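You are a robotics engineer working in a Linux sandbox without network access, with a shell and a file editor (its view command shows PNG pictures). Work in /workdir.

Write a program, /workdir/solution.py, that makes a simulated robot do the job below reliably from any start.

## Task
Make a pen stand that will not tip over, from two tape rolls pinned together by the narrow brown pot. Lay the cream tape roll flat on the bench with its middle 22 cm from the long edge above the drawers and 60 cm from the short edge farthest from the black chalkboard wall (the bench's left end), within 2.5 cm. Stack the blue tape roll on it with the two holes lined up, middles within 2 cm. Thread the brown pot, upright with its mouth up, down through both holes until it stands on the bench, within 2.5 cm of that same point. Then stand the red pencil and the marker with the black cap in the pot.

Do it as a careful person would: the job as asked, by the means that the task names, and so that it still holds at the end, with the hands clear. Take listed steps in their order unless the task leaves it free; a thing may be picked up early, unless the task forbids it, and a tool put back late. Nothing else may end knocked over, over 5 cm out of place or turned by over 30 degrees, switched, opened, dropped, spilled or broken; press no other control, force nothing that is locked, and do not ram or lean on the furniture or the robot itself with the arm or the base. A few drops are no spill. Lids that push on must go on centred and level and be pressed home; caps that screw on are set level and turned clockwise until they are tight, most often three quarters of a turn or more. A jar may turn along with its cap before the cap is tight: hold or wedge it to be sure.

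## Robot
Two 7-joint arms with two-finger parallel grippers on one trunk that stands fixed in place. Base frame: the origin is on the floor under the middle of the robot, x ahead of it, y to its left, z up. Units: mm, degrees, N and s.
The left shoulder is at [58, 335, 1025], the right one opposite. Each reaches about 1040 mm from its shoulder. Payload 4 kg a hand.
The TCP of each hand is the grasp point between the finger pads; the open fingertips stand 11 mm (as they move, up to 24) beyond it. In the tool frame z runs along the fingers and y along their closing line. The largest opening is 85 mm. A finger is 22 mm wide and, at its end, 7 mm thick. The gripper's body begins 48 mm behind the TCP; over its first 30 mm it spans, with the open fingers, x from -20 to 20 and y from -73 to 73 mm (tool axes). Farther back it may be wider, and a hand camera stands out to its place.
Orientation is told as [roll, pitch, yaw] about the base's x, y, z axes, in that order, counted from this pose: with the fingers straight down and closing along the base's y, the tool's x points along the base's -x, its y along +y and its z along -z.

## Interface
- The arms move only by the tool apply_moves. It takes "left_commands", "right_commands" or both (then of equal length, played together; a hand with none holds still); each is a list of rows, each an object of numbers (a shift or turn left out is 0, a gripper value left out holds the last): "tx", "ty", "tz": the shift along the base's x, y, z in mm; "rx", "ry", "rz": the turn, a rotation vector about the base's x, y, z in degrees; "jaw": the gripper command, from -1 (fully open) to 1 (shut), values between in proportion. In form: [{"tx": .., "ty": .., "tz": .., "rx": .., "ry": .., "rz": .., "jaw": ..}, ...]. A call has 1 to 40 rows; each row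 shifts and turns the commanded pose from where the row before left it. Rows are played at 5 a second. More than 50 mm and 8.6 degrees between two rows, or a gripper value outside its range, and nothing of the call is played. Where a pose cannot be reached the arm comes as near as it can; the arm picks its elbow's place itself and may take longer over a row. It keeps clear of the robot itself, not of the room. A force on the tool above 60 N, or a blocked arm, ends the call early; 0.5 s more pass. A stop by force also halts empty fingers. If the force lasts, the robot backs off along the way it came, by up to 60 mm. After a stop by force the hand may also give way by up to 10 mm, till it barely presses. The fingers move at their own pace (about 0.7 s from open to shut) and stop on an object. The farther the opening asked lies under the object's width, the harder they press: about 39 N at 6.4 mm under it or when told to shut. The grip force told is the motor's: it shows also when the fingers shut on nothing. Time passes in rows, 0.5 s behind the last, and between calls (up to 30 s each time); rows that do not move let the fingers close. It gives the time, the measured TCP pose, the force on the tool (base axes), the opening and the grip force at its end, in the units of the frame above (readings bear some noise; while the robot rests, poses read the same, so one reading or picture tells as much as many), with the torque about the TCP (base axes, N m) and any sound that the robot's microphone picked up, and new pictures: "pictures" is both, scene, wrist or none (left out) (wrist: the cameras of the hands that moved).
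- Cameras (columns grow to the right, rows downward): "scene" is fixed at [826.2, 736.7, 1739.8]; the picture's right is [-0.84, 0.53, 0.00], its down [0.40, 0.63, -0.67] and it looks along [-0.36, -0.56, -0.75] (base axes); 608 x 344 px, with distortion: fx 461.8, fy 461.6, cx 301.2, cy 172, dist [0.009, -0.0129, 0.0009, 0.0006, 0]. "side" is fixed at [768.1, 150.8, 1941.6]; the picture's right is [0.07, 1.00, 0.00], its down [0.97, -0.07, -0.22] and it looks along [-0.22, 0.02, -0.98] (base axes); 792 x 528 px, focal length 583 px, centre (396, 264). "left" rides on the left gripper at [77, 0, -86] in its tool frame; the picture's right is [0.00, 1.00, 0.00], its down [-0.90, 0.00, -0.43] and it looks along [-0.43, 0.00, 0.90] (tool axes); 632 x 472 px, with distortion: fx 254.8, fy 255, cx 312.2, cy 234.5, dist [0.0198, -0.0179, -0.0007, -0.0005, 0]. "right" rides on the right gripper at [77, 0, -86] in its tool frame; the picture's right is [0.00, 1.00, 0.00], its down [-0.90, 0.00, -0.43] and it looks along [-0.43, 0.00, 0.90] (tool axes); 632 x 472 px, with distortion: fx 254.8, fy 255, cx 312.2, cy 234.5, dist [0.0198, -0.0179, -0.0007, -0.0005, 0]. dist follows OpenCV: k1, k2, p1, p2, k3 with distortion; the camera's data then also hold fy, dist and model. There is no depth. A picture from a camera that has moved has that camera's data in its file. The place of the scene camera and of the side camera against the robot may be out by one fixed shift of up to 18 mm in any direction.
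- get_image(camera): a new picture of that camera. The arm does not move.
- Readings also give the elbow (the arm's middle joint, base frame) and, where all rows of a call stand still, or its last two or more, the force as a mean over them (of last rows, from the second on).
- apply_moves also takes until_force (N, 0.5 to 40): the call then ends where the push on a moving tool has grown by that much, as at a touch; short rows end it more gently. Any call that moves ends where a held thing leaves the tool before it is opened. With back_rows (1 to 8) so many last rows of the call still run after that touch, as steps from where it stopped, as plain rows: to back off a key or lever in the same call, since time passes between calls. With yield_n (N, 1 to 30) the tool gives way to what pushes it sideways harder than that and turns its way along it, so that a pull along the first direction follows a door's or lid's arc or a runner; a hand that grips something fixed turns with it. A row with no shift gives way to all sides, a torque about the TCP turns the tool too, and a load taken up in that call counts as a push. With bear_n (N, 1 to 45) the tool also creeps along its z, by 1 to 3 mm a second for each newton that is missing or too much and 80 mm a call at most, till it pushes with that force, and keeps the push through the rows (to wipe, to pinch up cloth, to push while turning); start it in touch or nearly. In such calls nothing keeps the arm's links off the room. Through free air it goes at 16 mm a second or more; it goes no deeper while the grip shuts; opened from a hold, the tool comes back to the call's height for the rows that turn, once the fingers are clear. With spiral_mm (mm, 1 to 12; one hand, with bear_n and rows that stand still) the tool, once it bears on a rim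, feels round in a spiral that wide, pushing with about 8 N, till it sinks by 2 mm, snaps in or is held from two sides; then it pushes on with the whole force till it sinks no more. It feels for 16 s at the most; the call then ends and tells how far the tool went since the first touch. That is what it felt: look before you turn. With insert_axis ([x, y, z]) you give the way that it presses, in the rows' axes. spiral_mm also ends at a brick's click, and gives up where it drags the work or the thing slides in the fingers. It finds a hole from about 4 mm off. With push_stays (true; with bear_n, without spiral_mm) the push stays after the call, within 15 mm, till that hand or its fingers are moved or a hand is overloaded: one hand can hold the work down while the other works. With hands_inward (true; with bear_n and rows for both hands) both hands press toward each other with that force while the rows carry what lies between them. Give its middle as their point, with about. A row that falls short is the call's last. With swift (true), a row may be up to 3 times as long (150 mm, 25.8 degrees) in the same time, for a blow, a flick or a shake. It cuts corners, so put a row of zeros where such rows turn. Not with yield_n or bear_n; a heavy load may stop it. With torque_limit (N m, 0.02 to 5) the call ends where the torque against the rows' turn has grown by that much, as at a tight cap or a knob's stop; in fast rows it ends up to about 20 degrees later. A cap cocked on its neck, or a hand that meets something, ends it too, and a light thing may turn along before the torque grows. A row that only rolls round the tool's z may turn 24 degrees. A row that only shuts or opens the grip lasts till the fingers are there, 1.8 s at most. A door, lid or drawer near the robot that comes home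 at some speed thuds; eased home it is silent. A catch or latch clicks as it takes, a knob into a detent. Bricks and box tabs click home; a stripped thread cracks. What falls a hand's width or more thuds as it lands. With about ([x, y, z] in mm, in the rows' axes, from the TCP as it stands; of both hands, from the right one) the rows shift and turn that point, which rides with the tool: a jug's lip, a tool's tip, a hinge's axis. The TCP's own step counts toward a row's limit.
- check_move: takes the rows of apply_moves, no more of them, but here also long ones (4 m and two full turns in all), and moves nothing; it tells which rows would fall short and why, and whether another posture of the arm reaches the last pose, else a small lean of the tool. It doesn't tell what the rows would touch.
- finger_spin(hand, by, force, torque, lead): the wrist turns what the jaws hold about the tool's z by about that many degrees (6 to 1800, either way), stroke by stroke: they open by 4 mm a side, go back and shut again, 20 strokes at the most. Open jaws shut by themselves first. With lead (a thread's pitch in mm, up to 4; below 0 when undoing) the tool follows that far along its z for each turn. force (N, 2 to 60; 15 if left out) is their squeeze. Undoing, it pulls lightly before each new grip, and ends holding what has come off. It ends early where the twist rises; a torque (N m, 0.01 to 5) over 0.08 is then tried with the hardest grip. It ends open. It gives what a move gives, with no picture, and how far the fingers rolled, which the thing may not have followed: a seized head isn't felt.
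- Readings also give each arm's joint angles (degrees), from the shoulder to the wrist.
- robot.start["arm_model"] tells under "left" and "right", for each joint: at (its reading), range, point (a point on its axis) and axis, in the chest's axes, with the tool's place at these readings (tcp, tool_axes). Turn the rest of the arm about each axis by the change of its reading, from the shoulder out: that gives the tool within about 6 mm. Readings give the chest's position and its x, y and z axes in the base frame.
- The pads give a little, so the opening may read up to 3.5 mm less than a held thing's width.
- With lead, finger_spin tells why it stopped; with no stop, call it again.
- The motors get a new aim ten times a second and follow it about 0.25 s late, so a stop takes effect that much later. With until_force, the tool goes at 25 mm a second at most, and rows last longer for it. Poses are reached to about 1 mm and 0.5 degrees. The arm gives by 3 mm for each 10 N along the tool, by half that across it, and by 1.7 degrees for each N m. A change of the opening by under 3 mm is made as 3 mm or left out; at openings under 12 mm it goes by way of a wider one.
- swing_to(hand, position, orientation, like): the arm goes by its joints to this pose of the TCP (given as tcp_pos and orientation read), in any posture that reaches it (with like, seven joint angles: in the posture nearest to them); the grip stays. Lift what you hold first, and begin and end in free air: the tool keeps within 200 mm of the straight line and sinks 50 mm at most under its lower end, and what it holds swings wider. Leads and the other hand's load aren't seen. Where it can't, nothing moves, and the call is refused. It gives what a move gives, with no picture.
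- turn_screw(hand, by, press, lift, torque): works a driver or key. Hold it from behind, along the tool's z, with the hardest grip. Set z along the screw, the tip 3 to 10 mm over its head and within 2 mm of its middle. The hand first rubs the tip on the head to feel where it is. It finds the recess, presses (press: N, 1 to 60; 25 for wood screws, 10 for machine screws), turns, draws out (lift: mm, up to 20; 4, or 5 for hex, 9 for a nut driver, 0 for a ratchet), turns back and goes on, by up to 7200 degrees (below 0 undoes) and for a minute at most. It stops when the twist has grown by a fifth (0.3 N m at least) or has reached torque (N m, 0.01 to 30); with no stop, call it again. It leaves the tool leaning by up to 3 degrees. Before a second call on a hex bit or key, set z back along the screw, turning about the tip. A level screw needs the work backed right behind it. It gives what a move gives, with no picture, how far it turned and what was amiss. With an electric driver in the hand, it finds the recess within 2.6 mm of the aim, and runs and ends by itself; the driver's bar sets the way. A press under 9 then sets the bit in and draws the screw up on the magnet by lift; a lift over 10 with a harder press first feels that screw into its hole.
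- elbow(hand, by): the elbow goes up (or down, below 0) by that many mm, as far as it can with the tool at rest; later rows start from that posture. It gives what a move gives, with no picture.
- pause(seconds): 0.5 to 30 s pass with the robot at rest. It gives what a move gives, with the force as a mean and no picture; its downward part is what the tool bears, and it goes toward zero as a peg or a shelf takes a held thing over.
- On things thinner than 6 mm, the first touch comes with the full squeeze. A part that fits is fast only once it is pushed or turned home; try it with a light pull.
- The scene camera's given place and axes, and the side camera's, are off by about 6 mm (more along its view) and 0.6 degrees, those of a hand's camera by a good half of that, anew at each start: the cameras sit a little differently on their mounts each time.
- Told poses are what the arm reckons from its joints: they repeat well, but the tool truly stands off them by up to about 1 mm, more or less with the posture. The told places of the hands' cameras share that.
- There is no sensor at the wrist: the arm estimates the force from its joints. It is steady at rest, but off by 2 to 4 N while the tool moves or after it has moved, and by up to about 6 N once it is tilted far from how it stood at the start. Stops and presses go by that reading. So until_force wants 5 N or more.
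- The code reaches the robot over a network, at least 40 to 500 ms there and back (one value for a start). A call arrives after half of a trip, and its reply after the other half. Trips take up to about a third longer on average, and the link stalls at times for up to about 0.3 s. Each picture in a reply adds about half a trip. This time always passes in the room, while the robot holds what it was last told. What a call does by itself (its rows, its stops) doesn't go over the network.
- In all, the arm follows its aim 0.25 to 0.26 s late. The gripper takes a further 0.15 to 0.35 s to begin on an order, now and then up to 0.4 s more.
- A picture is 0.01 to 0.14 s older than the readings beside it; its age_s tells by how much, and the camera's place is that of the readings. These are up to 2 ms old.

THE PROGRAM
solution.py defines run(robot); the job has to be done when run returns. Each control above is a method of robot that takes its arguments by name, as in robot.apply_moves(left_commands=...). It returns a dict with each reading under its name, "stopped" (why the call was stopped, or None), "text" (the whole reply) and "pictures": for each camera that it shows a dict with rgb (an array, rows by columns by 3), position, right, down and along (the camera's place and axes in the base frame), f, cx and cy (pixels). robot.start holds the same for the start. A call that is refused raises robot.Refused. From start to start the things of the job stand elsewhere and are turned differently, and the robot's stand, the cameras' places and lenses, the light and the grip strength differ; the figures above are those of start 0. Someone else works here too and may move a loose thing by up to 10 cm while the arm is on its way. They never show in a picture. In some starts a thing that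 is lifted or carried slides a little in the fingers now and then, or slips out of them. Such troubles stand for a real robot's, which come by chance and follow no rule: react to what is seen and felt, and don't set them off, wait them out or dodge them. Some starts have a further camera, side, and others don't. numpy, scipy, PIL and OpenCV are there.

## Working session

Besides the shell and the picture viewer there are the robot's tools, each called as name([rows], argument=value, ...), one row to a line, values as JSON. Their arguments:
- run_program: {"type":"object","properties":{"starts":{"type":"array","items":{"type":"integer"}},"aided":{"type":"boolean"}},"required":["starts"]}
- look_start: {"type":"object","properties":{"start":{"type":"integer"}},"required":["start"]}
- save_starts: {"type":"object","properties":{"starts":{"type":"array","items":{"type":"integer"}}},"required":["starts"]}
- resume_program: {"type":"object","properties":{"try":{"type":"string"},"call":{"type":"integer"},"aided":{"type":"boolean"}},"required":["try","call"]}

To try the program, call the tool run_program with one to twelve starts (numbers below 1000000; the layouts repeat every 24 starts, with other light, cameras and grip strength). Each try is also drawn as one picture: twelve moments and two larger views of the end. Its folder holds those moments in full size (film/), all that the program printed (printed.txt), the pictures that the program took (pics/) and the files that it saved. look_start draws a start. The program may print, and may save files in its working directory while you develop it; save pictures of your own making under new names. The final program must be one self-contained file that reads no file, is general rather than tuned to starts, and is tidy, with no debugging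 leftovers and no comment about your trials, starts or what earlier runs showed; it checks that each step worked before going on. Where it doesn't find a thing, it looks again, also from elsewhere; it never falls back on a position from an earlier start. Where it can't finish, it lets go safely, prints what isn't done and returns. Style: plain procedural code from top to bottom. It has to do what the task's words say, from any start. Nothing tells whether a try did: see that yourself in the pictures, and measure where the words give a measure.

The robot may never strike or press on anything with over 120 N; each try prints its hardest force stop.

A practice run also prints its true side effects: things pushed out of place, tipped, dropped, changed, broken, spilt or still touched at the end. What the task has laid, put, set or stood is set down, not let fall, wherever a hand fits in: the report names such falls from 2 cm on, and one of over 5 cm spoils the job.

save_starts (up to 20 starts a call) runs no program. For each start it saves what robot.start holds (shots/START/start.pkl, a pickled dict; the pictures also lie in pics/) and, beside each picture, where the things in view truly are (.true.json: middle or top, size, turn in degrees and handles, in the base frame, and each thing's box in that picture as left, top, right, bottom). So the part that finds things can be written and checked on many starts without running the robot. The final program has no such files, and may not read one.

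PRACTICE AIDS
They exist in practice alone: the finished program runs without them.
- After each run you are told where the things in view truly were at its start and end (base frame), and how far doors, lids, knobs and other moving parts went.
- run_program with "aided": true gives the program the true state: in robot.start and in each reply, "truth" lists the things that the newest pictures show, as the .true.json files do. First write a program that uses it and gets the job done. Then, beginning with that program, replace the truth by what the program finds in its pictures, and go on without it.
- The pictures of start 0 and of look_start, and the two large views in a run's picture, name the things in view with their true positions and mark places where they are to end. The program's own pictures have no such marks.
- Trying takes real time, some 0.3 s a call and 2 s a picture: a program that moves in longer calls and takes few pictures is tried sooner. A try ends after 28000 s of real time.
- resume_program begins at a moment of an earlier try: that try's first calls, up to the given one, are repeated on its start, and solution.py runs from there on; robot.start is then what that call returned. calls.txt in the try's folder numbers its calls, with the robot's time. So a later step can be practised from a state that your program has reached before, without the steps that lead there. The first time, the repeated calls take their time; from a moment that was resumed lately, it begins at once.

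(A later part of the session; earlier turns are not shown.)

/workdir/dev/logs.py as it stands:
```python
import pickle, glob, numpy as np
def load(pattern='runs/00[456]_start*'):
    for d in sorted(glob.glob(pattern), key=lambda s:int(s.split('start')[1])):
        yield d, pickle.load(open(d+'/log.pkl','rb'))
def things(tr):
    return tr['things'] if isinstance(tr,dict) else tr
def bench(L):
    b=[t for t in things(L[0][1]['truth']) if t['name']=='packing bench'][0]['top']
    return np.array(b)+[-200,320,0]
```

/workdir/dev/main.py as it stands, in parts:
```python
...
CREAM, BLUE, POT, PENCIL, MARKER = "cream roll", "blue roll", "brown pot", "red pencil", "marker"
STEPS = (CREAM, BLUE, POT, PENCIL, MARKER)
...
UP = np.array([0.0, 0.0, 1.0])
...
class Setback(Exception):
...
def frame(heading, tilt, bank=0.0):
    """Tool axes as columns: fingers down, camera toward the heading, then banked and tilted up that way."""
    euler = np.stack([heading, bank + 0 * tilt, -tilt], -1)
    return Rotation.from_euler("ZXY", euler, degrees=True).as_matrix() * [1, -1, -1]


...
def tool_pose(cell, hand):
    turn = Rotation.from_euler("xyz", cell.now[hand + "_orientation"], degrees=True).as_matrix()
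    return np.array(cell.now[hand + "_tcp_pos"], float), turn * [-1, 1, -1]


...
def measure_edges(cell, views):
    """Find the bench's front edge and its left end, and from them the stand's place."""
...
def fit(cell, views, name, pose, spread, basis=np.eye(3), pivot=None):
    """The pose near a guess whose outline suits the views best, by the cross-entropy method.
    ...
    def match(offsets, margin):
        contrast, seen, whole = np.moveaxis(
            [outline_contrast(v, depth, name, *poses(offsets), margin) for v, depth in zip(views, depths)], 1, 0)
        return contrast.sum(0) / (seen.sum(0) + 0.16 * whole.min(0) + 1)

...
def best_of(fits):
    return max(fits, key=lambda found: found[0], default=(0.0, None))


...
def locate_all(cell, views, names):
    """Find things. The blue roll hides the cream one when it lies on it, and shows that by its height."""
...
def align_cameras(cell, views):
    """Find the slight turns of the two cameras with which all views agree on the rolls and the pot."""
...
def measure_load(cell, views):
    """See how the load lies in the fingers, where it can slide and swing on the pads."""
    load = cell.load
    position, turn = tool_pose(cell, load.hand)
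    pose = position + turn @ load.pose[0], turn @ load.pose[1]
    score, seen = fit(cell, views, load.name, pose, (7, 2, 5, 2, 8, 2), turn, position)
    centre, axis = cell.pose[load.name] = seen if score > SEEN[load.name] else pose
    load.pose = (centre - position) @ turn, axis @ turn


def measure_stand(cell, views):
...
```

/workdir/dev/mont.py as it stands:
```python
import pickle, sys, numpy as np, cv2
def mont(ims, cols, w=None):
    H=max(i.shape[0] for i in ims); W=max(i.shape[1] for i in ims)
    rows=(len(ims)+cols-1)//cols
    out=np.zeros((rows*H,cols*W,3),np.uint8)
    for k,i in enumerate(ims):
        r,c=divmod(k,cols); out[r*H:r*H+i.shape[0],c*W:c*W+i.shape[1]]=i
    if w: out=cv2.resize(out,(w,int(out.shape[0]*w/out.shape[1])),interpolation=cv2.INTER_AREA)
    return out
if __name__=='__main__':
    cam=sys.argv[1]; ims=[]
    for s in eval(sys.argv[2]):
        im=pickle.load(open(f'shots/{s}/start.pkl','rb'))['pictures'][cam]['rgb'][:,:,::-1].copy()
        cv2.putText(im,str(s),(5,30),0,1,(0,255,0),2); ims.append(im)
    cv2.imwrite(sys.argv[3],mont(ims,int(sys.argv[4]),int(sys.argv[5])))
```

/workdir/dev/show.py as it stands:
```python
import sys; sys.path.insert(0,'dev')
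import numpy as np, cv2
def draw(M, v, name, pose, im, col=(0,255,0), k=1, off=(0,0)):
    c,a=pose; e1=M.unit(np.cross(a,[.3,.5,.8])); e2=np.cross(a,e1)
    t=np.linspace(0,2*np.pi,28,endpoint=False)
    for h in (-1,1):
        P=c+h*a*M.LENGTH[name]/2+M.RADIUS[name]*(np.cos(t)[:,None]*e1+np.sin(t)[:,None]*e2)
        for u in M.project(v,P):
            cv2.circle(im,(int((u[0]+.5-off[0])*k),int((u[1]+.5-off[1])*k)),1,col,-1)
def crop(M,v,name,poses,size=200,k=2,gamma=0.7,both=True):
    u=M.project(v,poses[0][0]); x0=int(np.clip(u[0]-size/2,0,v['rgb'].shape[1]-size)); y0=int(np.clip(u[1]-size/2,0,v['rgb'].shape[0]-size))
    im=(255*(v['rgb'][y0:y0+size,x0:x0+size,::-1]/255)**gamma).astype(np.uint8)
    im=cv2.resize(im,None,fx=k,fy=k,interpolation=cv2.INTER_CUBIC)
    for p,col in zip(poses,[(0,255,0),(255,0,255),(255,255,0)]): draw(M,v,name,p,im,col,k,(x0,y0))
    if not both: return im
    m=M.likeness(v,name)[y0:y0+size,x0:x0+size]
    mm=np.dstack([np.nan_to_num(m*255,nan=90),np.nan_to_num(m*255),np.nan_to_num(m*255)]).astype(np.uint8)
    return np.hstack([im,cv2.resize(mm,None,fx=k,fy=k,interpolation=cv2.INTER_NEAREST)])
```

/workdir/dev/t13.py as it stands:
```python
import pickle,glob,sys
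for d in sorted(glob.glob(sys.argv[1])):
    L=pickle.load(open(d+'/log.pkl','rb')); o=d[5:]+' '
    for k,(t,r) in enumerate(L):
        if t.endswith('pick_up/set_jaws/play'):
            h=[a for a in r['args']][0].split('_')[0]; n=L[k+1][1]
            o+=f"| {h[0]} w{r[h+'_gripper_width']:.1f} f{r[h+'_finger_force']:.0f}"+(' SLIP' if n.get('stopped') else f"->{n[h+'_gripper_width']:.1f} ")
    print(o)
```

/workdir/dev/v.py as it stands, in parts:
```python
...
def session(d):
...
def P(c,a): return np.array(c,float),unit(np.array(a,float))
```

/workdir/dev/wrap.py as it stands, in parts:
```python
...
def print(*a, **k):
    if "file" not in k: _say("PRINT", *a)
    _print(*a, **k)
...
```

```bash
cd /workdir && cat > dev/t22.py <<'EOF'
import sys,glob,re; sys.path.insert(0,'/workdir/dev')
from v import *
from multiprocessing import Pool
def prep(d):
    L,cell,view=session(d)
    idx=[k for k,(t,r) in enumerate(L) if k and r['call']=='get_image' and 'measure_bench' in t][:4]
    views=[view(k) for k in idx]
    measure_edges(cell,views); locate_all(cell,views,STEPS); align_cameras(cell,views)
    lines=open(d+'/dbg.txt').read().splitlines()
    i=[i for i,l in enumerate(lines) if 'measure_load brown' in l][-1]
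    while 'measure_load brown' in lines[i-2]: i-=2
    k=int(lines[i].split()[0])
    g=[l for l in lines[:i] if 'GRASP brown' in l][-1]; hand=g.split()[4]
    last={}
    for l in lines[:i]:
        m=re.match(r'\d+ locate (.*?) [\d.-]+ \[(.*?)\] \[(.*?)\]',l)
        if m: last[m[1]]=P(m[2].split(),m[3].split())
    gp=np.array(g.split('[')[1].split(']')[0].split(),float); att=np.array(g.split('[')[2].split(']')[0].split(),float)
    turn=frame(*att); held=((last[POT][0]-gp)@turn,UP@turn)
    last[CREAM]=(np.array([*last[BLUE][0][:2],cell.goal[2]+12.5]),UP)
    views=[view(k-1),view(k)]
    now=cell.now
    kt=[int(l.split()[0]) for l in lines[i:] if 'touch' in l][0]
    cell.now=L[kt][1]; rel=tool_pose(cell,hand)
    after=[l for l in lines[i:] if 'locate brown' in l][0]
    final=np.array(after.split('[')[1].split(']')[0].split(),float)
    cell.now=now; cell.pose=last; cell.robot=None
    for v in views: v['rgb']=v['rgb'].astype(np.uint8)
    return d,cell,views,hand,held,rel,final
if __name__=='__main__':
    ds=[d for p in sys.argv[1:] for d in sorted(glob.glob(p))]
    with Pool(2) as p: pickle.dump(p.map(prep,ds),open('/workdir/dev/potcases.pkl','wb'))
EOF
OMP_NUM_THREADS=1 timeout 570 python dev/t22.py 'runs/023*' 'runs/020*' 'runs/014*' 'runs/013*' 'runs/012*' && cat > dev/t23.py <<'EOF'
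import sys; sys.path.insert(0,'/workdir/dev')
from v import *
cases=pickle.load(open('/workdir/dev/potcases.pkl','rb'))
res=[]
for d,cell,views,hand,held,rel,final in cases:
    position,turn=tool_pose(cell,hand)
    pose=position+turn@held[0],turn@held[1]
    def err(p):
        foot=(p[0]-50*p[1]-position)@turn
        e=rel[0]+rel[1]@foot-(final-50*UP)
        return e
    out=[err(pose)]; sc=[]
    for spread in ((7,2,5,2,8,2),(7,0,5,0,8,0),(7,1,5,0,8,0)):
        s,p=fit(cell,views,POT,pose,spread,turn,position); out.append(err(p)); sc.append(s)
    s0=fit(cell,views,POT,pose,(.01,.01,0,0,0,0))[0]
    res.append(out)
    print(d[5:].ljust(13),' | '.join(f"{np.linalg.norm(e[:2]):4.1f} z{e[2]:+5.1f}" for e in out),f'{s0:.2f}',np.round(sc,2),flush=True)
res=np.linalg.norm(np.array(res)[...,:2],axis=-1); print(res.mean(0),np.sort(res,0)[-3:])
EOF
python dev/t23.py
```

```text
023_start108   1.4 z +0.7 |  6.1 z -2.6 |  1.4 z +0.9 |  2.3 z +1.1 0.59 [0.75 0.71 0.72]
023_start109   3.0 z +5.4 |  4.2 z -0.7 |  1.8 z +4.0 |  1.9 z +4.2 0.18 [0.68 0.65 0.65]
023_start110   1.8 z +0.1 |  2.2 z -1.0 |  2.8 z -0.2 |  2.4 z +0.3 0.68 [0.72 0.71 0.71]
023_start111   2.9 z -0.7 |  1.1 z +0.8 |  2.9 z +2.5 |  3.5 z +1.5 0.51 [0.69 0.68 0.65]
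023_start112   4.5 z -0.0 |  8.0 z +4.5 |  3.2 z +3.1 |  3.7 z +3.6 0.34 [0.66 0.62 0.63]
023_start113   3.1 z +1.1 |  1.3 z -4.0 |  2.8 z +1.5 |  3.4 z +0.5 0.68 [0.74 0.71 0.72]
023_start114   3.6 z +1.5 |  1.9 z -2.1 |  3.2 z -0.0 |  3.9 z +0.7 0.56 [0.73 0.63 0.65]
023_start115   1.5 z +0.8 |  2.6 z +0.3 |  2.0 z -0.3 |  2.0 z -0.1 0.57 [0.74 0.74 0.72]
023_start116   1.8 z +0.9 |  0.5 z -0.7 |  1.7 z +0.4 |  2.2 z +0.3 0.67 [0.74 0.73 0.72]
023_start117   1.7 z +0.9 |  3.9 z -2.7 |  2.0 z +0.0 |  1.9 z +0.7 0.57 [0.73 0.7  0.69]
023_start118   2.3 z +0.2 |  1.5 z -3.5 |  1.8 z -2.2 |  1.7 z -2.1 0.69 [0.74 0.74 0.74]
023_start119   2.4 z +0.8 |  2.6 z -2.1 |  3.4 z -2.7 |  3.1 z -0.8 0.69 [0.72 0.72 0.72]
020_start100   2.3 z +1.2 |  2.6 z +0.8 |  3.0 z +1.0 |  4.0 z +2.0 0.51 [0.7  0.69 0.7 ]
020_start101   1.8 z +0.3 |  2.1 z -0.9 |  1.4 z -1.2 |  1.3 z -1.3 0.40 [0.75 0.76 0.76]
020_start102   3.0 z +1.3 |  3.8 z -2.3 |  1.8 z +1.7 |  1.4 z +0.5 0.65 [0.72 0.67 0.69]
020_start103   4.8 z +0.5 |  4.3 z -2.3 |  1.6 z -1.6 |  1.8 z -1.1 0.63 [0.72 0.7  0.69]
020_start104   2.6 z +0.8 |  3.6 z +3.4 |  3.6 z +3.4 |  3.9 z +3.5 0.48 [0.62 0.66 0.68]
020_start105   2.1 z +1.7 |  3.8 z -2.3 |  1.7 z -1.4 |  2.5 z -2.9 0.61 [0.64 0.67 0.66]
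020_start106   4.3 z +1.4 |  2.8 z -1.0 |  5.3 z +2.4 |  5.2 z +1.5 0.53 [0.7  0.65 0.66]
020_start107   0.1 z +0.8 |  0.9 z +0.6 |  1.5 z -0.0 |  0.8 z +0.9 0.67 [0.69 0.68 0.69]
020_start96    3.0 z +1.7 |  4.3 z +1.8 |  2.2 z +3.0 |  2.8 z +3.7 0.40 [0.68 0.65 0.65]
020_start97    1.1 z -0.6 |  3.6 z -3.6 |  1.4 z +1.4 |  1.5 z +1.2 0.70 [0.75 0.74 0.74]
020_start98    1.0 z +0.7 |  2.3 z +0.5 |  2.3 z +1.0 |  1.4 z +1.9 0.58 [0.63 0.62 0.63]
020_start99    3.1 z +1.0 |  2.7 z -3.3 |  2.3 z -0.6 |  3.0 z -0.4 0.55 [0.68 0.67 0.67]
014_start20    2.5 z +6.5 |  1.9 z +0.7 |  2.1 z +0.1 |  2.9 z +4.0 0.47 [0.73 0.74 0.72]
014_start21    5.1 z +2.1 |  6.7 z -0.5 |  5.6 z +1.7 |  5.5 z +1.5 0.69 [0.74 0.72 0.72]
014_start22    2.6 z +0.1 |  0.8 z -1.5 |  2.1 z +0.0 |  1.8 z +0.4 0.69 [0.71 0.68 0.68]
014_start23    3.6 z +1.0 |  1.7 z -2.0 |  3.4 z -1.3 |  3.5 z -0.9 0.69 [0.72 0.71 0.72]
014_start24    3.5 z -0.1 |  3.4 z -1.4 |  5.1 z +0.2 |  5.3 z -0.7 0.58 [0.7  0.66 0.69]
014_start25    1.8 z +0.4 |  2.9 z -1.1 |  1.4 z -1.3 |  1.7 z -2.0 0.67 [0.75 0.72 0.74]
013_start16    1.7 z -0.1 |  2.0 z -0.9 |  1.4 z +1.9 |  0.7 z +1.0 0.62 [0.73 0.71 0.73]
013_start17    3.1 z +0.4 |  2.0 z -2.1 |  3.9 z -0.5 |  4.2 z -0.1 0.66 [0.76 0.73 0.74]
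013_start19    1.2 z +1.3 |  1.4 z -0.7 |  0.6 z -0.8 |  0.8 z -1.2 0.61 [0.73 0.71 0.72]
012_start12    1.7 z +2.2 |  3.4 z -1.1 |  4.8 z -0.5 |  5.9 z +0.0 0.60 [0.7  0.65 0.65]
012_start16    1.9 z +2.1 |  4.1 z +1.0 | 18.7 z +1.0 | 20.6 z +1.6 0.54 [0.67 0.63 0.63]
012_start17    2.5 z +4.6 |  4.5 z -2.5 |  5.0 z -2.7 |  5.0 z -1.7 0.61 [0.74 0.73 0.73]
012_start7     2.3 z +0.0 |  7.9 z -0.2 | 19.9 z -0.6 | 18.1 z +0.4 0.57 [0.71 0.67 0.66]
[2.50537292 3.11848576 3.53670154 3.7211469 ] [[ 4.46887155  6.69696467  5.58769049  5.85501246]
 [ 4.7961808   7.88215642 18.70061235 18.13522302]
 [ 5.14759727  7.96738224 19.91144254 20.63216064]]
```

```bash
cd /workdir && cat > dev/t23.py <<'EOF'
import sys; sys.path.insert(0,'/workdir/dev')
from v import *
cases=pickle.load(open('/workdir/dev/potcases.pkl','rb'))
res=[];gains=[]
for d,cell,views,hand,held,rel,final in cases:
    position,turn=tool_pose(cell,hand)
    pose=position+turn@held[0],turn@held[1]
    def err(p):
        foot=(p[0]-50*p[1]-position)@turn
        e=rel[0]+rel[1]@foot-(final-50*UP)
        return e
    out=[err(pose)]; sc=[]
    for spread in ((7,2,5,2,8,2),(7,2,5,0,0,0),(7,1,5,0,0,0),(7,0,5,0,0,0)):
        s,p=fit(cell,views,POT,pose,spread,turn,position); out.append(err(p)); sc.append(s)
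    res.append(out); gains.append(sc[0]-np.array(sc[1:]))
    print(d[5:].ljust(13),' | '.join(f"{np.linalg.norm(e[:2]):4.1f} z{e[2]:+5.1f}" for e in out),np.round(sc,2),flush=True)
res=np.linalg.norm(np.array(res)[...,:2],axis=-1); print(res.mean(0),np.sort(res,0)[-3:]); print(np.sort(gains,0)[-4:])
EOF
python dev/t23.py | tail -22
```

```text
020_start98    1.0 z +0.7 |  2.3 z +0.5 |  0.2 z +2.1 |  0.2 z +2.3 |  0.8 z +1.3 [0.63 0.63 0.63 0.6 ]
020_start99    3.1 z +1.0 |  2.7 z -3.3 |  4.2 z -0.4 |  4.1 z -0.5 |  3.6 z -0.5 [0.68 0.64 0.64 0.63]
014_start20    2.5 z +6.5 |  1.9 z +0.7 |  2.4 z +3.8 |  2.6 z +4.6 |  2.2 z +2.1 [0.73 0.67 0.65 0.68]
014_start21    5.1 z +2.1 |  6.7 z -0.5 |  6.1 z +0.9 |  6.0 z +1.9 |  6.0 z +2.0 [0.74 0.72 0.72 0.72]
014_start22    2.6 z +0.1 |  0.8 z -1.5 |  2.7 z +2.3 |  2.6 z +2.1 |  2.1 z +1.8 [0.71 0.7  0.7  0.7 ]
014_start23    3.6 z +1.0 |  1.7 z -2.0 |  3.7 z -1.1 |  4.3 z +1.2 |  4.2 z -0.1 [0.72 0.72 0.7  0.71]
014_start24    3.5 z -0.1 |  3.4 z -1.4 |  4.7 z +2.4 |  3.2 z +0.5 |  3.4 z +2.1 [0.7  0.65 0.63 0.5 ]
014_start25    1.8 z +0.4 |  2.9 z -1.1 |  1.2 z -1.7 |  1.2 z -2.0 |  1.1 z -1.5 [0.75 0.73 0.74 0.74]
013_start16    1.7 z -0.1 |  2.0 z -0.9 |  1.0 z +1.2 |  1.1 z +1.3 |  1.5 z +3.6 [0.73 0.73 0.73 0.71]
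013_start17    3.1 z +0.4 |  2.0 z -2.1 |  4.1 z -2.0 |  3.1 z +5.3 |  3.3 z -1.8 [0.76 0.71 0.57 0.61]
013_start19    1.2 z +1.3 |  1.4 z -0.7 |  1.3 z -1.8 |  0.6 z -0.8 |  0.9 z -0.3 [0.73 0.72 0.71 0.71]
012_start12    1.7 z +2.2 |  3.4 z -1.1 |  3.2 z -0.3 |  3.2 z -0.3 |  3.2 z -0.3 [0.7  0.66 0.66 0.66]
012_start16    1.9 z +2.1 |  4.1 z +1.0 |  1.8 z +2.2 |  1.8 z +4.3 |  2.6 z +2.9 [0.67 0.64 0.67 0.62]
012_start17    2.5 z +4.6 |  4.5 z -2.5 |  3.4 z -2.4 |  2.8 z -1.9 |  3.1 z -2.0 [0.74 0.67 0.71 0.67]
012_start7     2.3 z +0.0 |  7.9 z -0.2 |  3.2 z +0.5 |  3.3 z -0.9 |  3.3 z -0.1 [0.71 0.67 0.67 0.67]
[2.50537292 3.11848576 2.84602953 2.66660461 2.53794401] [[4.46887155 6.69696467 4.70386372 4.43032282 4.19019353]
 [4.7961808  7.88215642 5.23550756 4.56243439 4.6275275 ]
 [5.14759727 7.96738224 6.11759641 6.04650675 6.04647666]]
[[0.08479578 0.11847562 0.12029752]
 [0.1149855  0.12073954 0.1424527 ]
 [0.11712908 0.16666348 0.17742074]
 [0.18568279 0.18973686 0.20174435]]
```

```bash
cd /workdir && python - <<'EOF'
p='dev/main.py'
s=open(p).read()
def rep(a,b):
    global s
    assert s.count(a)==1,(a,s.count(a))
    s=s.replace(a,b)
rep('''    score, seen = fit(cell, views, load.name, pose, (7, 2, 5, 2, 8, 2), turn, position)
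    centre, axis =''','''    score, seen = fit(cell, views, load.name, pose, (7, 2, 5, 2, 8, 2), turn, position)
    if load.name == POT:
        # The pot's outline tells little of its lean, so a swing has to suit far better than a mere slide
        score, seen = best_of([(score - 0.12, seen), fit(cell, views, POT, pose, (7, 2, 5, 0, 0, 0), turn, position)])
    centre, axis =''')
open(p,'w').write(s)
EOF
cat dev/main.py dev/wrap.py > solution.py; python -c "import ast;ast.parse(open('solution.py').read())"
```

```text
(no output)
```

run_program(starts=[1200,1201,1202,1203,1204,1205,1206,1207,1208,1209,1210,1211])

```text
start 1200: the program ran to its end; ended at 279 s after 126 calls; force stops 0; side effects: none; picture: runs/024_start1200/film.png
truly, at the start (base frame, mm): masking tape middle [779.0, 252.0, 862.0], turned 103.0 degrees; packing bench top [912.0, -270.0, 850.0], turned -90.0 degrees; masking tape middle [689.0, -145.0, 862.0], turned 129.0 degrees; brush pot middle [841.0, -72.0, 900.0], turned -45.0 degrees; pencil middle [548.0, 283.0, 854.0], turned -93.0 degrees; brush pot top [841.0, -72.0, 854.0], turned -45.0 degrees; marker middle [582.0, -36.0, 858.0], turned -90.0 degrees; marker cap middle [583.0, 18.0, 858.0], turned -90.0 degrees; middle bench drawer middle [699.0, -270.0, 730.0], slid to 0.0 (shut 0.0, open 360.0)
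truly, at the end (base frame, mm): masking tape middle [712.0, 52.0, 862.0], turned 103.0 degrees; packing bench top [912.0, -270.0, 850.0], turned -90.0 degrees; masking tape middle [716.0, 52.0, 887.0], turned 129.0 degrees; brush pot middle [717.0, 50.0, 900.0], turned -45.0 degrees; pencil middle [737.0, 48.0, 939.0], turned -177.0 degrees; brush pot top [717.0, 50.0, 854.0], turned -45.0 degrees; marker middle [710.0, 54.0, 918.0], turned -30.0 degrees; marker cap middle [710.0, 54.0, 972.0], turned -30.0 degrees
truly, parts that move: middle bench drawer slides from 0 (shut) to 360 (open) mm: 0 at the start, 0 to 0 on the way, 0 at the end; left bench drawer slides from 0 (shut) to 360 (open) mm: 0 at the start, 0 to 0 on the way, 0 at the end; desk fan speed dial turns from 0 (shut) to 120 (open) degrees: 0 at the start, 0 to 0 on the way, 0 at the end; desk fan vanes turns from 0 (shut) to 180 (open) degrees: 0 at the start, 0 to 0 on the way, 0 at the end
The pen stand is built and both pens stand in it.

start 1201: the program ran to its end; ended at 311 s after 134 calls; force stops 0; side effects: none; picture: runs/024_start1201/film.png
truly, at the start (base frame, mm): masking tape middle [540.0, 76.0, 862.0], turned -87.0 degrees; packing bench top [812.0, -320.0, 850.0], turned -90.0 degrees; masking tape middle [676.0, -197.0, 862.0], turned -74.0 degrees; brush pot middle [727.0, -3.0, 900.0], turned -54.0 degrees; pencil middle [427.0, 190.0, 854.0], turned 63.0 degrees; brush pot top [727.0, -3.0, 854.0], turned -54.0 degrees; marker middle [482.0, -86.0, 858.0], turned -90.0 degrees; marker cap middle [482.0, -32.0, 858.0], turned -90.0 degrees; left bench drawer middle [599.0, 227.0, 730.0], slid to 0.0 (shut 0.0, open 360.0); middle bench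 drawer middle [599.0, -320.0, 730.0], slid to 0.0 (shut 0.0, open 360.0)
truly, at the end (base frame, mm): masking tape middle [613.0, 3.0, 862.0], turned -88.0 degrees; packing bench top [812.0, -320.0, 850.0], turned -90.0 degrees; masking tape middle [615.0, 3.0, 887.0], turned -76.0 degrees; brush pot middle [613.0, 3.0, 900.0], turned -51.0 degrees; pencil middle [634.0, 2.0, 939.0], turned -12.0 degrees; brush pot top [613.0, 3.0, 854.0], turned -51.0 degrees; marker middle [611.0, -6.0, 918.0], turned 30.0 degrees; marker cap middle [611.0, -6.0, 972.0], turned 30.0 degrees
truly, parts that move: left bench drawer slides from 0 (shut) to 360 (open) mm: 0 at the start, 0 to 0 on the way, 0 at the end; middle bench drawer slides from 0 (shut) to 360 (open) mm: 0 at the start, 0 to 0 on the way, 0 at the end
Setback: the cream roll has moved
The pen stand is built and both pens stand in it.

start 1202: the program ran to its end; ended at 320 s after 143 calls; force stops 0; side effects: none; picture: runs/024_start1202/film.png
truly, at the start (base frame, mm): masking tape middle [679.0, 165.0, 862.0], turned 87.0 degrees; packing bench top [862.0, -270.0, 850.0], turned -90.0 degrees; masking tape middle [630.0, -133.0, 862.0], turned -173.0 degrees; brush pot middle [797.0, 67.0, 900.0], turned 6.0 degrees; pencil middle [577.0, 326.0, 854.0], turned 7.0 degrees; brush pot top [797.0, 67.0, 854.0], turned 6.0 degrees; marker middle [532.0, -36.0, 858.0], turned -90.0 degrees; marker cap middle [533.0, 18.0, 858.0], turned -90.0 degrees; left bench drawer middle [649.0, 277.0, 730.0], slid to 0.0 (shut 0.0, open 360.0)
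truly, at the end (base frame, mm): masking tape middle [664.0, 53.0, 862.0], turned 87.0 degrees; packing bench top [862.0, -270.0, 850.0], turned -90.0 degrees; masking tape middle [668.0, 53.0, 887.0], turned -174.0 degrees; brush pot middle [668.0, 52.0, 900.0], turned 2.0 degrees; pencil middle [688.0, 56.0, 939.0], turned 27.0 degrees; brush pot top [668.0, 52.0, 854.0], turned 2.0 degrees; marker middle [659.0, 60.0, 918.0], turned 14.0 degrees; marker cap middle [659.0, 60.0, 972.0], turned 14.0 degrees
truly, parts that move: left bench drawer slides from 0 (shut) to 360 (open) mm: 0 at the start, 0 to 0 on the way, 0 at the end; desk fan speed dial turns from 0 (shut) to 120 (open) degrees: 0 at the start, 0 to 0 on the way, 0 at the end; middle bench drawer slides from 0 (shut) to 360 (open) mm: 0 at the start, 0 to 0 on the way, 0 at the end
Setback: the red pencil is not between the fingers
The pen stand is built and both pens stand in it.

start 1203: the program ran to its end; ended at 274 s after 126 calls; force stops 0; side effects: none; picture: runs/024_start1203/film.png
truly, at the start (base frame, mm): masking tape middle [692.0, 186.0, 862.0], turned -91.0 degrees; packing bench top [812.0, -320.0, 850.0], turned -90.0 degrees; masking tape middle [571.0, -136.0, 862.0], turned -174.0 degrees; brush pot middle [753.0, 13.0, 900.0], turned -165.0 degrees; pencil middle [409.0, 32.0, 854.0], turned -98.0 degrees; brush pot top [753.0, 13.0, 854.0], turned -165.0 degrees; marker middle [482.0, -86.0, 858.0], turned -90.0 degrees; marker cap middle [482.0, -32.0, 858.0], turned -90.0 degrees
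truly, at the end (base frame, mm): masking tape middle [615.0, 1.0, 862.0], turned -91.0 degrees; packing bench top [812.0, -320.0, 850.0], turned -90.0 degrees; masking tape middle [618.0, 2.0, 887.0], turned -178.0 degrees; brush pot middle [619.0, 2.0, 900.0], turned -165.0 degrees; pencil middle [640.0, 2.0, 939.0], turned 178.0 degrees; brush pot top [619.0, 2.0, 854.0], turned -165.0 degrees; marker middle [607.0, 1.0, 918.0], turned 29.0 degrees; marker cap middle [607.0, 1.0, 972.0], turned 29.0 degrees
truly, parts that move: desk fan speed dial turns from 0 (shut) to 120 (open) degrees: 0 at the start, 0 to 0 on the way, 0 at the end; desk fan vanes turns from 0 (shut) to 180 (open) degrees: 0 at the start, 0 to 0 on the way, 0 at the end
The pen stand is built and both pens stand in it.

start 1204: the program ran to its end; ended at 253 s after 126 calls; force stops 0; side effects: none; picture: runs/024_start1204/film.png
truly, at the start (base frame, mm): masking tape middle [779.0, 207.0, 862.0], turned 53.0 degrees; packing bench top [862.0, -270.0, 850.0], turned -90.0 degrees; masking tape middle [647.0, -127.0, 862.0], turned 18.0 degrees; brush pot middle [858.0, -48.0, 900.0], turned -38.0 degrees; pencil middle [496.0, 239.0, 854.0], turned 68.0 degrees; brush pot top [858.0, -48.0, 854.0], turned -38.0 degrees; marker middle [532.0, -36.0, 858.0], turned -90.0 degrees; marker cap middle [533.0, 18.0, 858.0], turned -90.0 degrees
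truly, at the end (base frame, mm): masking tape middle [663.0, 54.0, 862.0], turned 51.0 degrees; packing bench top [862.0, -270.0, 850.0], turned -90.0 degrees; masking tape middle [665.0, 53.0, 887.0], turned 17.0 degrees; brush pot middle [667.0, 51.0, 900.0], turned -38.0 degrees; pencil middle [688.0, 50.0, 939.0], turned -2.0 degrees; brush pot top [667.0, 51.0, 854.0], turned -38.0 degrees; marker middle [656.0, 54.0, 918.0], turned 29.0 degrees; marker cap middle [656.0, 54.0, 972.0], turned 29.0 degrees
truly, parts that move: left bench drawer slides from 0 (shut) to 360 (open) mm: 0 at the start, 0 to 0 on the way, 0 at the end; desk fan speed dial turns from 0 (shut) to 120 (open) degrees: 0 at the start, 0 to 0 on the way, 0 at the end; middle bench drawer slides from 0 (shut) to 360 (open) mm: 0 at the start, 0 to 0 on the way, 0 at the end
The pen stand is built and both pens stand in it.

start 1205: the program ran to its end; ended at 254 s after 126 calls; force stops 0; side effects: none; picture: runs/024_start1205/film.png
truly, at the start (base frame, mm): masking tape middle [689.0, 71.0, 862.0], turned -150.0 degrees; packing bench top [912.0, -320.0, 850.0], turned -90.0 degrees; masking tape middle [790.0, -225.0, 862.0], turned -21.0 degrees; brush pot middle [924.0, -79.0, 900.0], turned 172.0 degrees; pencil middle [597.0, 368.0, 854.0], turned 37.0 degrees; brush pot top [924.0, -79.0, 854.0], turned 172.0 degrees; marker middle [583.0, -86.0, 858.0], turned -90.0 degrees; marker cap middle [583.0, -32.0, 858.0], turned -90.0 degrees
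truly, at the end (base frame, mm): masking tape middle [711.0, 1.0, 862.0], turned -149.0 degrees; packing bench top [912.0, -320.0, 850.0], turned -90.0 degrees; masking tape middle [713.0, -1.0, 887.0], turned -21.0 degrees; brush pot middle [713.0, 0.0, 900.0], turned 172.0 degrees; pencil middle [734.0, -2.0, 939.0], turned -2.0 degrees; brush pot top [713.0, 0.0, 854.0], turned 172.0 degrees; marker middle [703.0, 6.0, 918.0], turned 15.0 degrees; marker cap middle [703.0, 6.0, 972.0], turned 15.0 degrees
truly, parts that move: left bench drawer slides from 0 (shut) to 360 (open) mm: 0 at the start, 0 to 0 on the way, 0 at the end; middle bench drawer slides from 0 (shut) to 360 (open) mm: 0 at the start, 0 to 0 on the way, 0 at the end
The pen stand is built and both pens stand in it.

start 1206: the program ran to its end; ended at 314 s after 143 calls; force stops 0; side effects: none; picture: runs/024_start1206/film.png
truly, at the start (base frame, mm): masking tape middle [794.0, 40.0, 862.0], turned -70.0 degrees; packing bench top [912.0, -370.0, 850.0], turned -90.0 degrees; masking tape middle [705.0, -246.0, 862.0], turned -124.0 degrees; brush pot middle [869.0, -173.0, 900.0], turned 162.0 degrees; pencil middle [582.0, 98.0, 854.0], turned 106.0 degrees; brush pot top [869.0, -173.0, 854.0], turned 162.0 degrees; marker middle [582.0, -136.0, 858.0], turned -90.0 degrees; marker cap middle [582.0, -82.0, 858.0], turned -90.0 degrees; middle bench drawer middle [699.0, -370.0, 730.0], slid to 0.0 (shut 0.0, open 360.0)
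truly, at the end (base frame, mm): masking tape middle [713.0, -48.0, 862.0], turned -72.0 degrees; packing bench top [912.0, -370.0, 850.0], turned -90.0 degrees; masking tape middle [716.0, -49.0, 887.0], turned -126.0 degrees; brush pot middle [715.0, -49.0, 900.0], turned 162.0 degrees; pencil middle [735.0, -46.0, 938.0], turned -159.0 degrees; brush pot top [715.0, -49.0, 854.0], turned 162.0 degrees; marker middle [710.0, -38.0, 918.0], turned 15.0 degrees; marker cap middle [710.0, -38.0, 972.0], turned 15.0 degrees
truly, parts that move: middle bench drawer slides from 0 (shut) to 360 (open) mm: 0 at the start, 0 to 0 on the way, 0 at the end; left bench drawer slides from 0 (shut) to 360 (open) mm: 0 at the start, 0 to 0 on the way, 0 at the end; desk fan speed dial turns from 0 (shut) to 120 (open) degrees: 0 at the start, 0 to 0 on the way, 0 at the end
Setback: the red pencil is not between the fingers
The pen stand is built and both pens stand in it.

start 1207: the program ran to its end; ended at 298 s after 129 calls; force stops 0; side effects: none; picture: runs/024_start1207/film.png
truly, at the start (base frame, mm): masking tape middle [627.0, 212.0, 862.0], turned 79.0 degrees; packing bench top [862.0, -320.0, 850.0], turned -90.0 degrees; masking tape middle [747.0, -166.0, 862.0], turned 153.0 degrees; brush pot middle [779.0, 47.0, 900.0], turned -10.0 degrees; pencil middle [477.0, 66.0, 854.0], turned 108.0 degrees; marker middle [532.0, -86.0, 858.0], turned -90.0 degrees; marker cap middle [532.0, -32.0, 858.0], turned -90.0 degrees
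truly, at the end (base frame, mm): masking tape middle [662.0, 3.0, 862.0], turned 79.0 degrees; packing bench top [862.0, -320.0, 850.0], turned -90.0 degrees; masking tape middle [665.0, 1.0, 887.0], turned 154.0 degrees; brush pot middle [665.0, 2.0, 900.0], turned -10.0 degrees; pencil middle [685.0, 2.0, 939.0], turned 174.0 degrees; brush pot top [665.0, 2.0, 854.0], turned -10.0 degrees; marker middle [652.0, 5.0, 918.0], turned 30.0 degrees; marker cap middle [652.0, 5.0, 972.0], turned 30.0 degrees
truly, parts that move: left bench drawer slides from 0 (shut) to 360 (open) mm: 0 at the start, 0 to 0 on the way, 0 at the end; desk fan speed dial turns from 0 (shut) to 120 (open) degrees: 0 at the start, 0 to 0 on the way, 0 at the end; middle bench drawer slides from 0 (shut) to 360 (open) mm: 0 at the start, 0 to 0 on the way, 0 at the end
The pen stand is built and both pens stand in it.

start 1208: the program ran to its end; ended at 253 s after 128 calls; force stops 0; side effects: none; picture: runs/024_start1208/film.png
truly, at the start (base frame, mm): masking tape middle [633.0, 41.0, 862.0], turned -115.0 degrees; packing bench top [862.0, -320.0, 850.0], turned -90.0 degrees; masking tape middle [669.0, -222.0, 862.0], turned 150.0 degrees; brush pot middle [830.0, -8.0, 900.0], turned -36.0 degrees; pencil middle [633.0, 262.0, 854.0], turned -123.0 degrees; brush pot top [830.0, -8.0, 854.0], turned -36.0 degrees; marker middle [532.0, -86.0, 858.0], turned -90.0 degrees; marker cap middle [532.0, -32.0, 858.0], turned -90.0 degrees; middle bench drawer middle [649.0, -320.0, 730.0], slid to 0.0 (shut 0.0, open 360.0); left bench drawer middle [649.0, 227.0, 730.0], slid to 0.0 (shut 0.0, open 360.0); lump of dried paint middle [880.0, -300.0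, 857.0], turned -90.0 degrees
truly, at the end (base frame, mm): masking tape middle [664.0, 0.0, 862.0], turned -113.0 degrees; packing bench top [862.0, -320.0, 850.0], turned -90.0 degrees; masking tape middle [666.0, -1.0, 887.0], turned 149.0 degrees; brush pot middle [666.0, -1.0, 900.0], turned -37.0 degrees; pencil middle [686.0, -5.0, 939.0], turned -11.0 degrees; brush pot top [666.0, -1.0, 854.0], turned -37.0 degrees; marker middle [657.0, -5.0, 918.0], turned 30.0 degrees; marker cap middle [657.0, -5.0, 972.0], turned 30.0 degrees
truly, parts that move: middle bench drawer slides from 0 (shut) to 360 (open) mm: 0 at the start, 0 to 0 on the way, 0 at the end; left bench drawer slides from 0 (shut) to 360 (open) mm: 0 at the start, 0 to 0 on the way, 0 at the end
The pen stand is built and both pens stand in it.

start 1209: the program ran to its end; ended at 282 s after 140 calls; force stops 0; side effects: none; picture: runs/024_start1209/film.png
truly, at the start (base frame, mm): masking tape middle [587.0, 195.0, 862.0], turned -105.0 degrees; packing bench top [812.0, -320.0, 850.0], turned -90.0 degrees; masking tape middle [615.0, -185.0, 862.0], turned -45.0 degrees; brush pot middle [753.0, 28.0, 900.0], turned 120.0 degrees; pencil middle [402.0, 206.0, 854.0], turned -93.0 degrees; brush pot top [753.0, 28.0, 854.0], turned 120.0 degrees; marker middle [482.0, -86.0, 858.0], turned -90.0 degrees; marker cap middle [482.0, -32.0, 858.0], turned -90.0 degrees; middle bench drawer middle [599.0, -320.0, 730.0], slid to 0.0 (shut 0.0, open 360.0); left bench drawer middle [599.0, 227.0, 730.0], slid to 0.0 (shut 0.0, open 360.0)
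truly, at the end (base frame, mm): masking tape middle [612.0, 1.0, 862.0], turned -105.0 degrees; packing bench top [812.0, -320.0, 850.0], turned -90.0 degrees; masking tape middle [613.0, 1.0, 887.0], turned -47.0 degrees; brush pot middle [613.0, -2.0, 900.0], turned 116.0 degrees; pencil middle [633.0, -1.0, 938.0], turned -176.0 degrees; brush pot top [613.0, -2.0, 854.0], turned 116.0 degrees; marker middle [612.0, 13.0, 918.0], turned 0.0 degrees; marker cap middle [612.0, 13.0, 972.0], turned 0.0 degrees
truly, parts that move: middle bench drawer slides from 0 (shut) to 360 (open) mm: 0 at the start, 0 to 0 on the way, 0 at the end; left bench drawer slides from 0 (shut) to 360 (open) mm: 0 at the start, 0 to 0 on the way, 0 at the end; desk fan speed dial turns from 0 (shut) to 120 (open) degrees: 0 at the start, 0 to 0 on the way, 0 at the end
Setback: the blue roll is not between the fingers
The pen stand is built and both pens stand in it.

start 1210: the program ran to its end; ended at 297 s after 143 calls; force stops 0; side effects: none; picture: runs/024_start1210/film.png
truly, at the start (base frame, mm): masking tape middle [667.0, 22.0, 862.0], turned 9.0 degrees; packing bench top [862.0, -370.0, 850.0], turned -90.0 degrees; masking tape middle [640.0, -212.0, 862.0], turned -147.0 degrees; brush pot middle [840.0, -175.0, 900.0], turned 59.0 degrees; pencil middle [573.0, 154.0, 854.0], turned 179.0 degrees; brush pot top [840.0, -175.0, 854.0], turned 59.0 degrees; marker middle [532.0, -136.0, 858.0], turned -90.0 degrees; marker cap middle [532.0, -82.0, 858.0], turned -90.0 degrees; middle bench drawer middle [649.0, -370.0, 730.0], slid to 0.0 (shut 0.0, open 360.0)
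truly, at the end (base frame, mm): masking tape middle [662.0, -49.0, 862.0], turned 9.0 degrees; packing bench top [862.0, -370.0, 850.0], turned -90.0 degrees; masking tape middle [664.0, -51.0, 887.0], turned -148.0 degrees; brush pot middle [663.0, -51.0, 900.0], turned 59.0 degrees; pencil middle [683.0, -48.0, 938.0], turned -156.0 degrees; brush pot top [663.0, -51.0, 854.0], turned 59.0 degrees; marker middle [658.0, -39.0, 918.0], turned 12.0 degrees; marker cap middle [658.0, -39.0, 972.0], turned 12.0 degrees
truly, parts that move: middle bench drawer slides from 0 (shut) to 360 (open) mm: 0 at the start, 0 to 0 on the way, 0 at the end; left bench drawer slides from 0 (shut) to 360 (open) mm: 0 at the start, 0 to 0 on the way, 0 at the end
Setback: the marker is not between the fingers
The pen stand is built and both pens stand in it.

start 1211: the program ran to its end; ended at 288 s after 134 calls; force stops 0; side effects: none; picture: runs/024_start1211/film.png
truly, at the start (base frame, mm): masking tape middle [831.0, 238.0, 862.0], turned -49.0 degrees; packing bench top [912.0, -270.0, 850.0], turned -90.0 degrees; masking tape middle [839.0, -136.0, 862.0], turned -169.0 degrees; brush pot middle [897.0, 93.0, 900.0], turned 80.0 degrees; pencil middle [556.0, 254.0, 854.0], turned 33.0 degrees; brush pot top [897.0, 93.0, 854.0], turned 80.0 degrees; marker middle [582.0, -36.0, 858.0], turned -90.0 degrees; marker cap middle [583.0, 18.0, 858.0], turned -90.0 degrees
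truly, at the end (base frame, mm): masking tape middle [711.0, 52.0, 862.0], turned -49.0 degrees; packing bench top [912.0, -270.0, 850.0], turned -90.0 degrees; masking tape middle [710.0, 52.0, 887.0], turned -167.0 degrees; brush pot middle [711.0, 52.0, 900.0], turned 85.0 degrees; pencil middle [730.0, 47.0, 939.0], turned -22.0 degrees; brush pot top [711.0, 52.0, 854.0], turned 85.0 degrees; marker middle [701.0, 43.0, 918.0], turned -15.0 degrees; marker cap middle [701.0, 43.0, 972.0], turned -15.0 degrees
truly, parts that move: middle bench drawer slides from 0 (shut) to 360 (open) mm: 0 at the start, 0 to 0 on the way, 0 at the end; left bench drawer slides from 0 (shut) to 360 (open) mm: 0 at the start, 0 to 0 on the way, 0 at the end; desk fan speed dial turns from 0 (shut) to 120 (open) degrees: 0 at the start, 0 to 0 on the way, 0 at the end
Setback: the brown pot has moved
The pen stand is built and both pens stand in it.
```

```bash
cd /workdir && python dev/t13.py 'runs/024*' && python - <<'EOF'
import pickle,glob
for d in ['runs/023_start109','runs/024_start1202','runs/024_start1206','runs/024_start1209','runs/024_start1210']:
    L=pickle.load(open(d+'/log.pkl','rb'))
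    for k,(t,r) in enumerate(L):
        if k and r.get('stopped') and 'left the tool' in r['stopped']:
            h=[a for a in r['args']][0].split('_')[0]
            g=max(j for j in range(k) if L[j][0].endswith('pick_up/set_jaws/play')); q=L[g][1]
            print(d[5:],k,h,'grip',q[h+'_tcp_pos'],'w',q[h+'_gripper_width'],'f',q[h+'_finger_force'],'-> lost at',r[h+'_tcp_pos'],'after %.1f s'%(r['time']-q['time']),r['stopped'][:22],'of',len(r['args'][h+'_commands']))
EOF
for s in 1202 1206 1209 1210; do echo == $s; grep -B5 -A7 "PRINT Setback" runs/024_start$s/dbg.txt | cut -c1-125; done; diff <(cat dev/main.py dev/wrap.py) solution.py && echo same
```

```text
024_start1200 | l w20.1 f24->20.1 | r w18.9 f24->18.9 | r w59.2 f24->59.2 | l w7.7 f24->7.7 | l w15.6 f24->15.6 
024_start1201 | l w18.5 f25->18.5 | r w19.5 f25->19.5 | r w58.1 f24->57.8 | l w7.3 f24->7.3 | r w15.5 f25->15.5 
024_start1202 | l w17.6 f24->17.6 | r w17.6 f24->17.6 | l w59.1 f24->58.9 | l w7.6 f24 SLIP| l w7.3 f24->7.3 | r w15.7 f24->15.7 
024_start1203 | l w17.7 f26->17.7 | r w18.3 f26->18.0 | l w58.3 f25->58.3 | l w7.8 f25->7.8 | r w15.5 f26->15.5 
024_start1204 | l w20.0 f24->20.0 | r w19.5 f24->19.5 | r w59.2 f24->59.2 | l w7.2 f24->7.2 | r w15.7 f24->15.7 
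024_start1205 | l w19.6 f32->19.6 | r w20.0 f32->20.0 | r w58.9 f32->58.9 | l w7.2 f32->7.2 | r w15.6 f32->15.6 
024_start1206 | l w19.8 f33->19.4 | r w17.1 f33->17.1 | r w59.3 f33->59.3 | l w7.2 f33 SLIP| l w7.6 f33->7.6 | r w15.6 f33->15.6 
024_start1207 | l w19.6 f28->19.6 | r w18.8 f29->18.8 | l w58.0 f29->58.0 | l w7.6 f30->7.6 | r w15.6 f29->15.6 
024_start1208 | l w19.6 f27->19.6 | r w17.9 f27->17.9 | r w59.1 f26->59.1 | l w7.1 f27->7.1 | r w15.6 f27->15.6 
024_start1209 | l w19.6 f28->19.6 | r w19.6 f29 SLIP| r w19.6 f30->19.6 | l w58.8 f28->58.0 | l w7.6 f29->7.6 | r w15.7 f28->15.7 
024_start1210 | l w17.6 f34->17.6 | r w18.4 f33->18.4 | r w58.0 f33->58.0 | l w7.6 f33->7.6 | r w15.7 f32 SLIP| r w15.7 f33->15.7 
024_start1211 | l w20.5 f32->20.5 | r w20.5 f32->20.5 | l w57.6 f31->57.6 | l w7.3 f32->7.3 | l w15.6 f32->15.6 
023_start109 90 left grip [479.2, 334.1, 875.6] w 7.6 f 29.5 -> lost at [493.1, 310.2, 912.3] after 1.5 s stopped in row 4 (left of 30
024_start1202 90 left grip [642.8, 334.9, 875.1] w 7.6 f 23.5 -> lost at [647.4, 284.4, 921.2] after 1.8 s stopped in row 4 (left of 21
024_start1206 91 left grip [563.4, 160.7, 875.7] w 7.2 f 32.9 -> lost at [575.0, 144.6, 914.0] after 1.6 s stopped in row 5 (left of 33
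024_start1209 46 right grip [624.9, -231.8, 879.5] w 19.6 f 29.0 -> lost at [624.0, -151.5, 929.4] after 1.8 s stopped in row 6 (righ of 10
024_start1210 114 right grip [532.7, -78.3, 874.1] w 15.7 f 32.4 -> lost at [567.2, -66.4, 943.8] after 2.4 s stopped in row 9 (righ of 28
== 1202
79 GRASP red pencil left [644.6 334.6 874.9] [7 -0 0] direct True cost 28
81     keep_aim red pencil 0.61 [580.3 326.9 854.3] [0.99 0.16 0.00] moved [-3.8 0.1 0.0] 1.6 
83     keep_aim red pencil 0.83 [566.5 324.3 854.3] [0.99 0.13 0.00] moved [-15.6 -2.9 0.0] 1.5 
86     touch -1.2 [7 -0 0] [2 46 5 70 -4 65 -4]
88     keep_aim red pencil 0.80 [581.9 326.5 854.3] [0.99 0.14 0.00] moved [-0.4 0.2 0.0] 0.7 
92 PRINT Setback: the red pencil is not between the fingers
95 locate blue roll 0.88 [670.3 52.1 887.8] [0.00 0.00 1.00] 
95 locate brown pot 0.54 [670.9 51.0 900.3] [0.00 0.00 1.00] 
95 locate red pencil 0.79 [588.2 319.0 854.3] [1.00 0.07 0.00] 
95 locate marker 0.71 [535.1 -31.7 858.8] [0.01 1.00 0.00] 
95 GRASP red pencil left [649.1 323.5 874.9] [4 -0 0] direct True cost 77
97     keep_aim red pencil 0.66 [585.2 319.6 854.3] [1.00 0.10 0.00] moved [-3.1 0.6 0.0] 1.4 
99     keep_aim red pencil 0.82 [574.4 318.2 854.3] [1.00 0.08 0.00] moved [-12.3 -1.6 0.0] 1.2 
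== 1206
80 GRASP red pencil left [565.9 159.2 875.1] [106 -0 0] direct True cost -4
82     keep_aim red pencil 0.86 [579.6 103.2 854.5] [-0.27 0.96 0.00] moved [-2.9 2.6 0.0] 0.1 
84     keep_aim red pencil 0.86 [579.8 103.7 854.5] [-0.27 0.96 0.00] moved [-0.3 2.1 0.0] 0.1 
87     touch -1.4 [106 -0 -0] [30 40 19 84 -14 59 -113]
89     keep_aim red pencil 0.80 [580.1 102.7 854.5] [-0.27 0.96 0.00] moved [-0.2 1.0 0.0] 0.0 
93 PRINT Setback: the red pencil is not between the fingers
96 locate blue roll 0.88 [717.9 -51.2 888.0] [0.00 0.00 1.00] 
96 locate brown pot 0.55 [717.4 -52.7 900.5] [0.00 0.00 1.00] 
96 locate red pencil 0.89 [580.8 101.5 854.5] [-0.27 0.96 0.00] 
96 locate marker 0.77 [584.5 -133.1 859.0] [0.00 1.00 0.00] 
96 GRASP red pencil left [597.1 42.7 875.1] [-75 -0 0] direct True cost 7
98     keep_aim red pencil 0.86 [578.0 101.4 854.5] [-0.26 0.97 0.00] moved [-2.8 -0.1 0.0] 0.5 
100     keep_aim red pencil 0.86 [578.2 102.5 854.5] [-0.27 0.96 0.00] moved [0.2 1.3 0.0] 0.9 
== 1209
37 locate marker 0.74 [484.3 -83.7 858.7] [0.01 1.00 0.00] 
37 GRASP blue roll right [627.2 -232.3 879.7] [15 10 0] direct True cost -14
39     keep_aim blue roll 0.85 [616.0 -184.6 862.7] [0.00 0.00 1.00] moved [-1.5 1.6 0.0] 0.0 
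41     keep_aim blue roll 0.84 [615.6 -185.5 862.7] [0.00 0.00 1.00] moved [-0.3 -0.9 0.0] 0.0 
44     keep_aim blue roll 0.83 [616.0 -184.7 862.7] [0.00 0.00 1.00] moved [0.4 0.9 0.0] 0.0 
48 PRINT Setback: the blue roll is not between the fingers
51 locate blue roll 0.89 [612.9 -164.9 862.7] [0.00 0.00 1.00] 
51 locate cream roll 0.61 [613.8 0.1 862.7] [0.00 0.00 1.00] 
51 locate brown pot 0.69 [754.9 27.4 900.2] [0.00 0.00 1.00] 
51 locate red pencil 0.82 [403.5 200.9 854.2] [0.05 1.00 0.00] 
51 locate marker 0.74 [484.4 -83.4 858.7] [0.01 1.00 0.00] 
51 GRASP blue roll right [579.1 -197.6 879.7] [-43 10 0] direct True cost 5
53     keep_aim blue roll 0.85 [612.0 -165.1 862.7] [0.00 0.00 1.00] moved [-0.9 -0.2 0.0] 0.0 
== 1210
103 GRASP marker right [533.8 -79.6 873.6] [89 -0 0] direct True cost 4
105     keep_aim marker 0.82 [532.5 -129.4 858.4] [0.01 1.00 0.00] moved [-0.6 3.3 0.0] 0.1 
107     keep_aim marker 0.78 [532.9 -127.0 858.4] [-0.00 1.00 0.00] moved [0.4 4.0 0.0] 0.9 
110     touch -1.5 [90 0 0] [26 40 -2 82 2 58 61]
112     keep_aim marker 0.61 [532.1 -128.6 858.4] [0.00 1.00 0.00] moved [-0.7 2.4 0.0] 0.2 
116 PRINT Setback: the marker is not between the fingers
119 locate blue roll 0.85 [665.1 -54.3 887.4] [0.00 0.00 1.00] 
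119 locate brown pot 0.51 [664.1 -55.1 899.9] [0.00 0.00 1.00] 
119 locate red pencil 0.77 [681.4 -52.3 930.4] [0.21 0.08 0.98] 
119 locate marker 0.71 [533.8 -114.5 858.4] [0.56 0.83 0.00] 
119 GRASP marker right [563.4 -70.6 873.6] [56 -0 0] direct True cost 64
121     keep_aim marker 0.66 [535.2 -110.4 858.4] [0.55 0.84 0.00] moved [1.4 4.1 0.0] 0.7 
123     keep_aim marker 0.65 [534.4 -111.3 858.4] [0.55 0.84 0.00] moved [0.3 0.8 0.0] 0.1 
same
```

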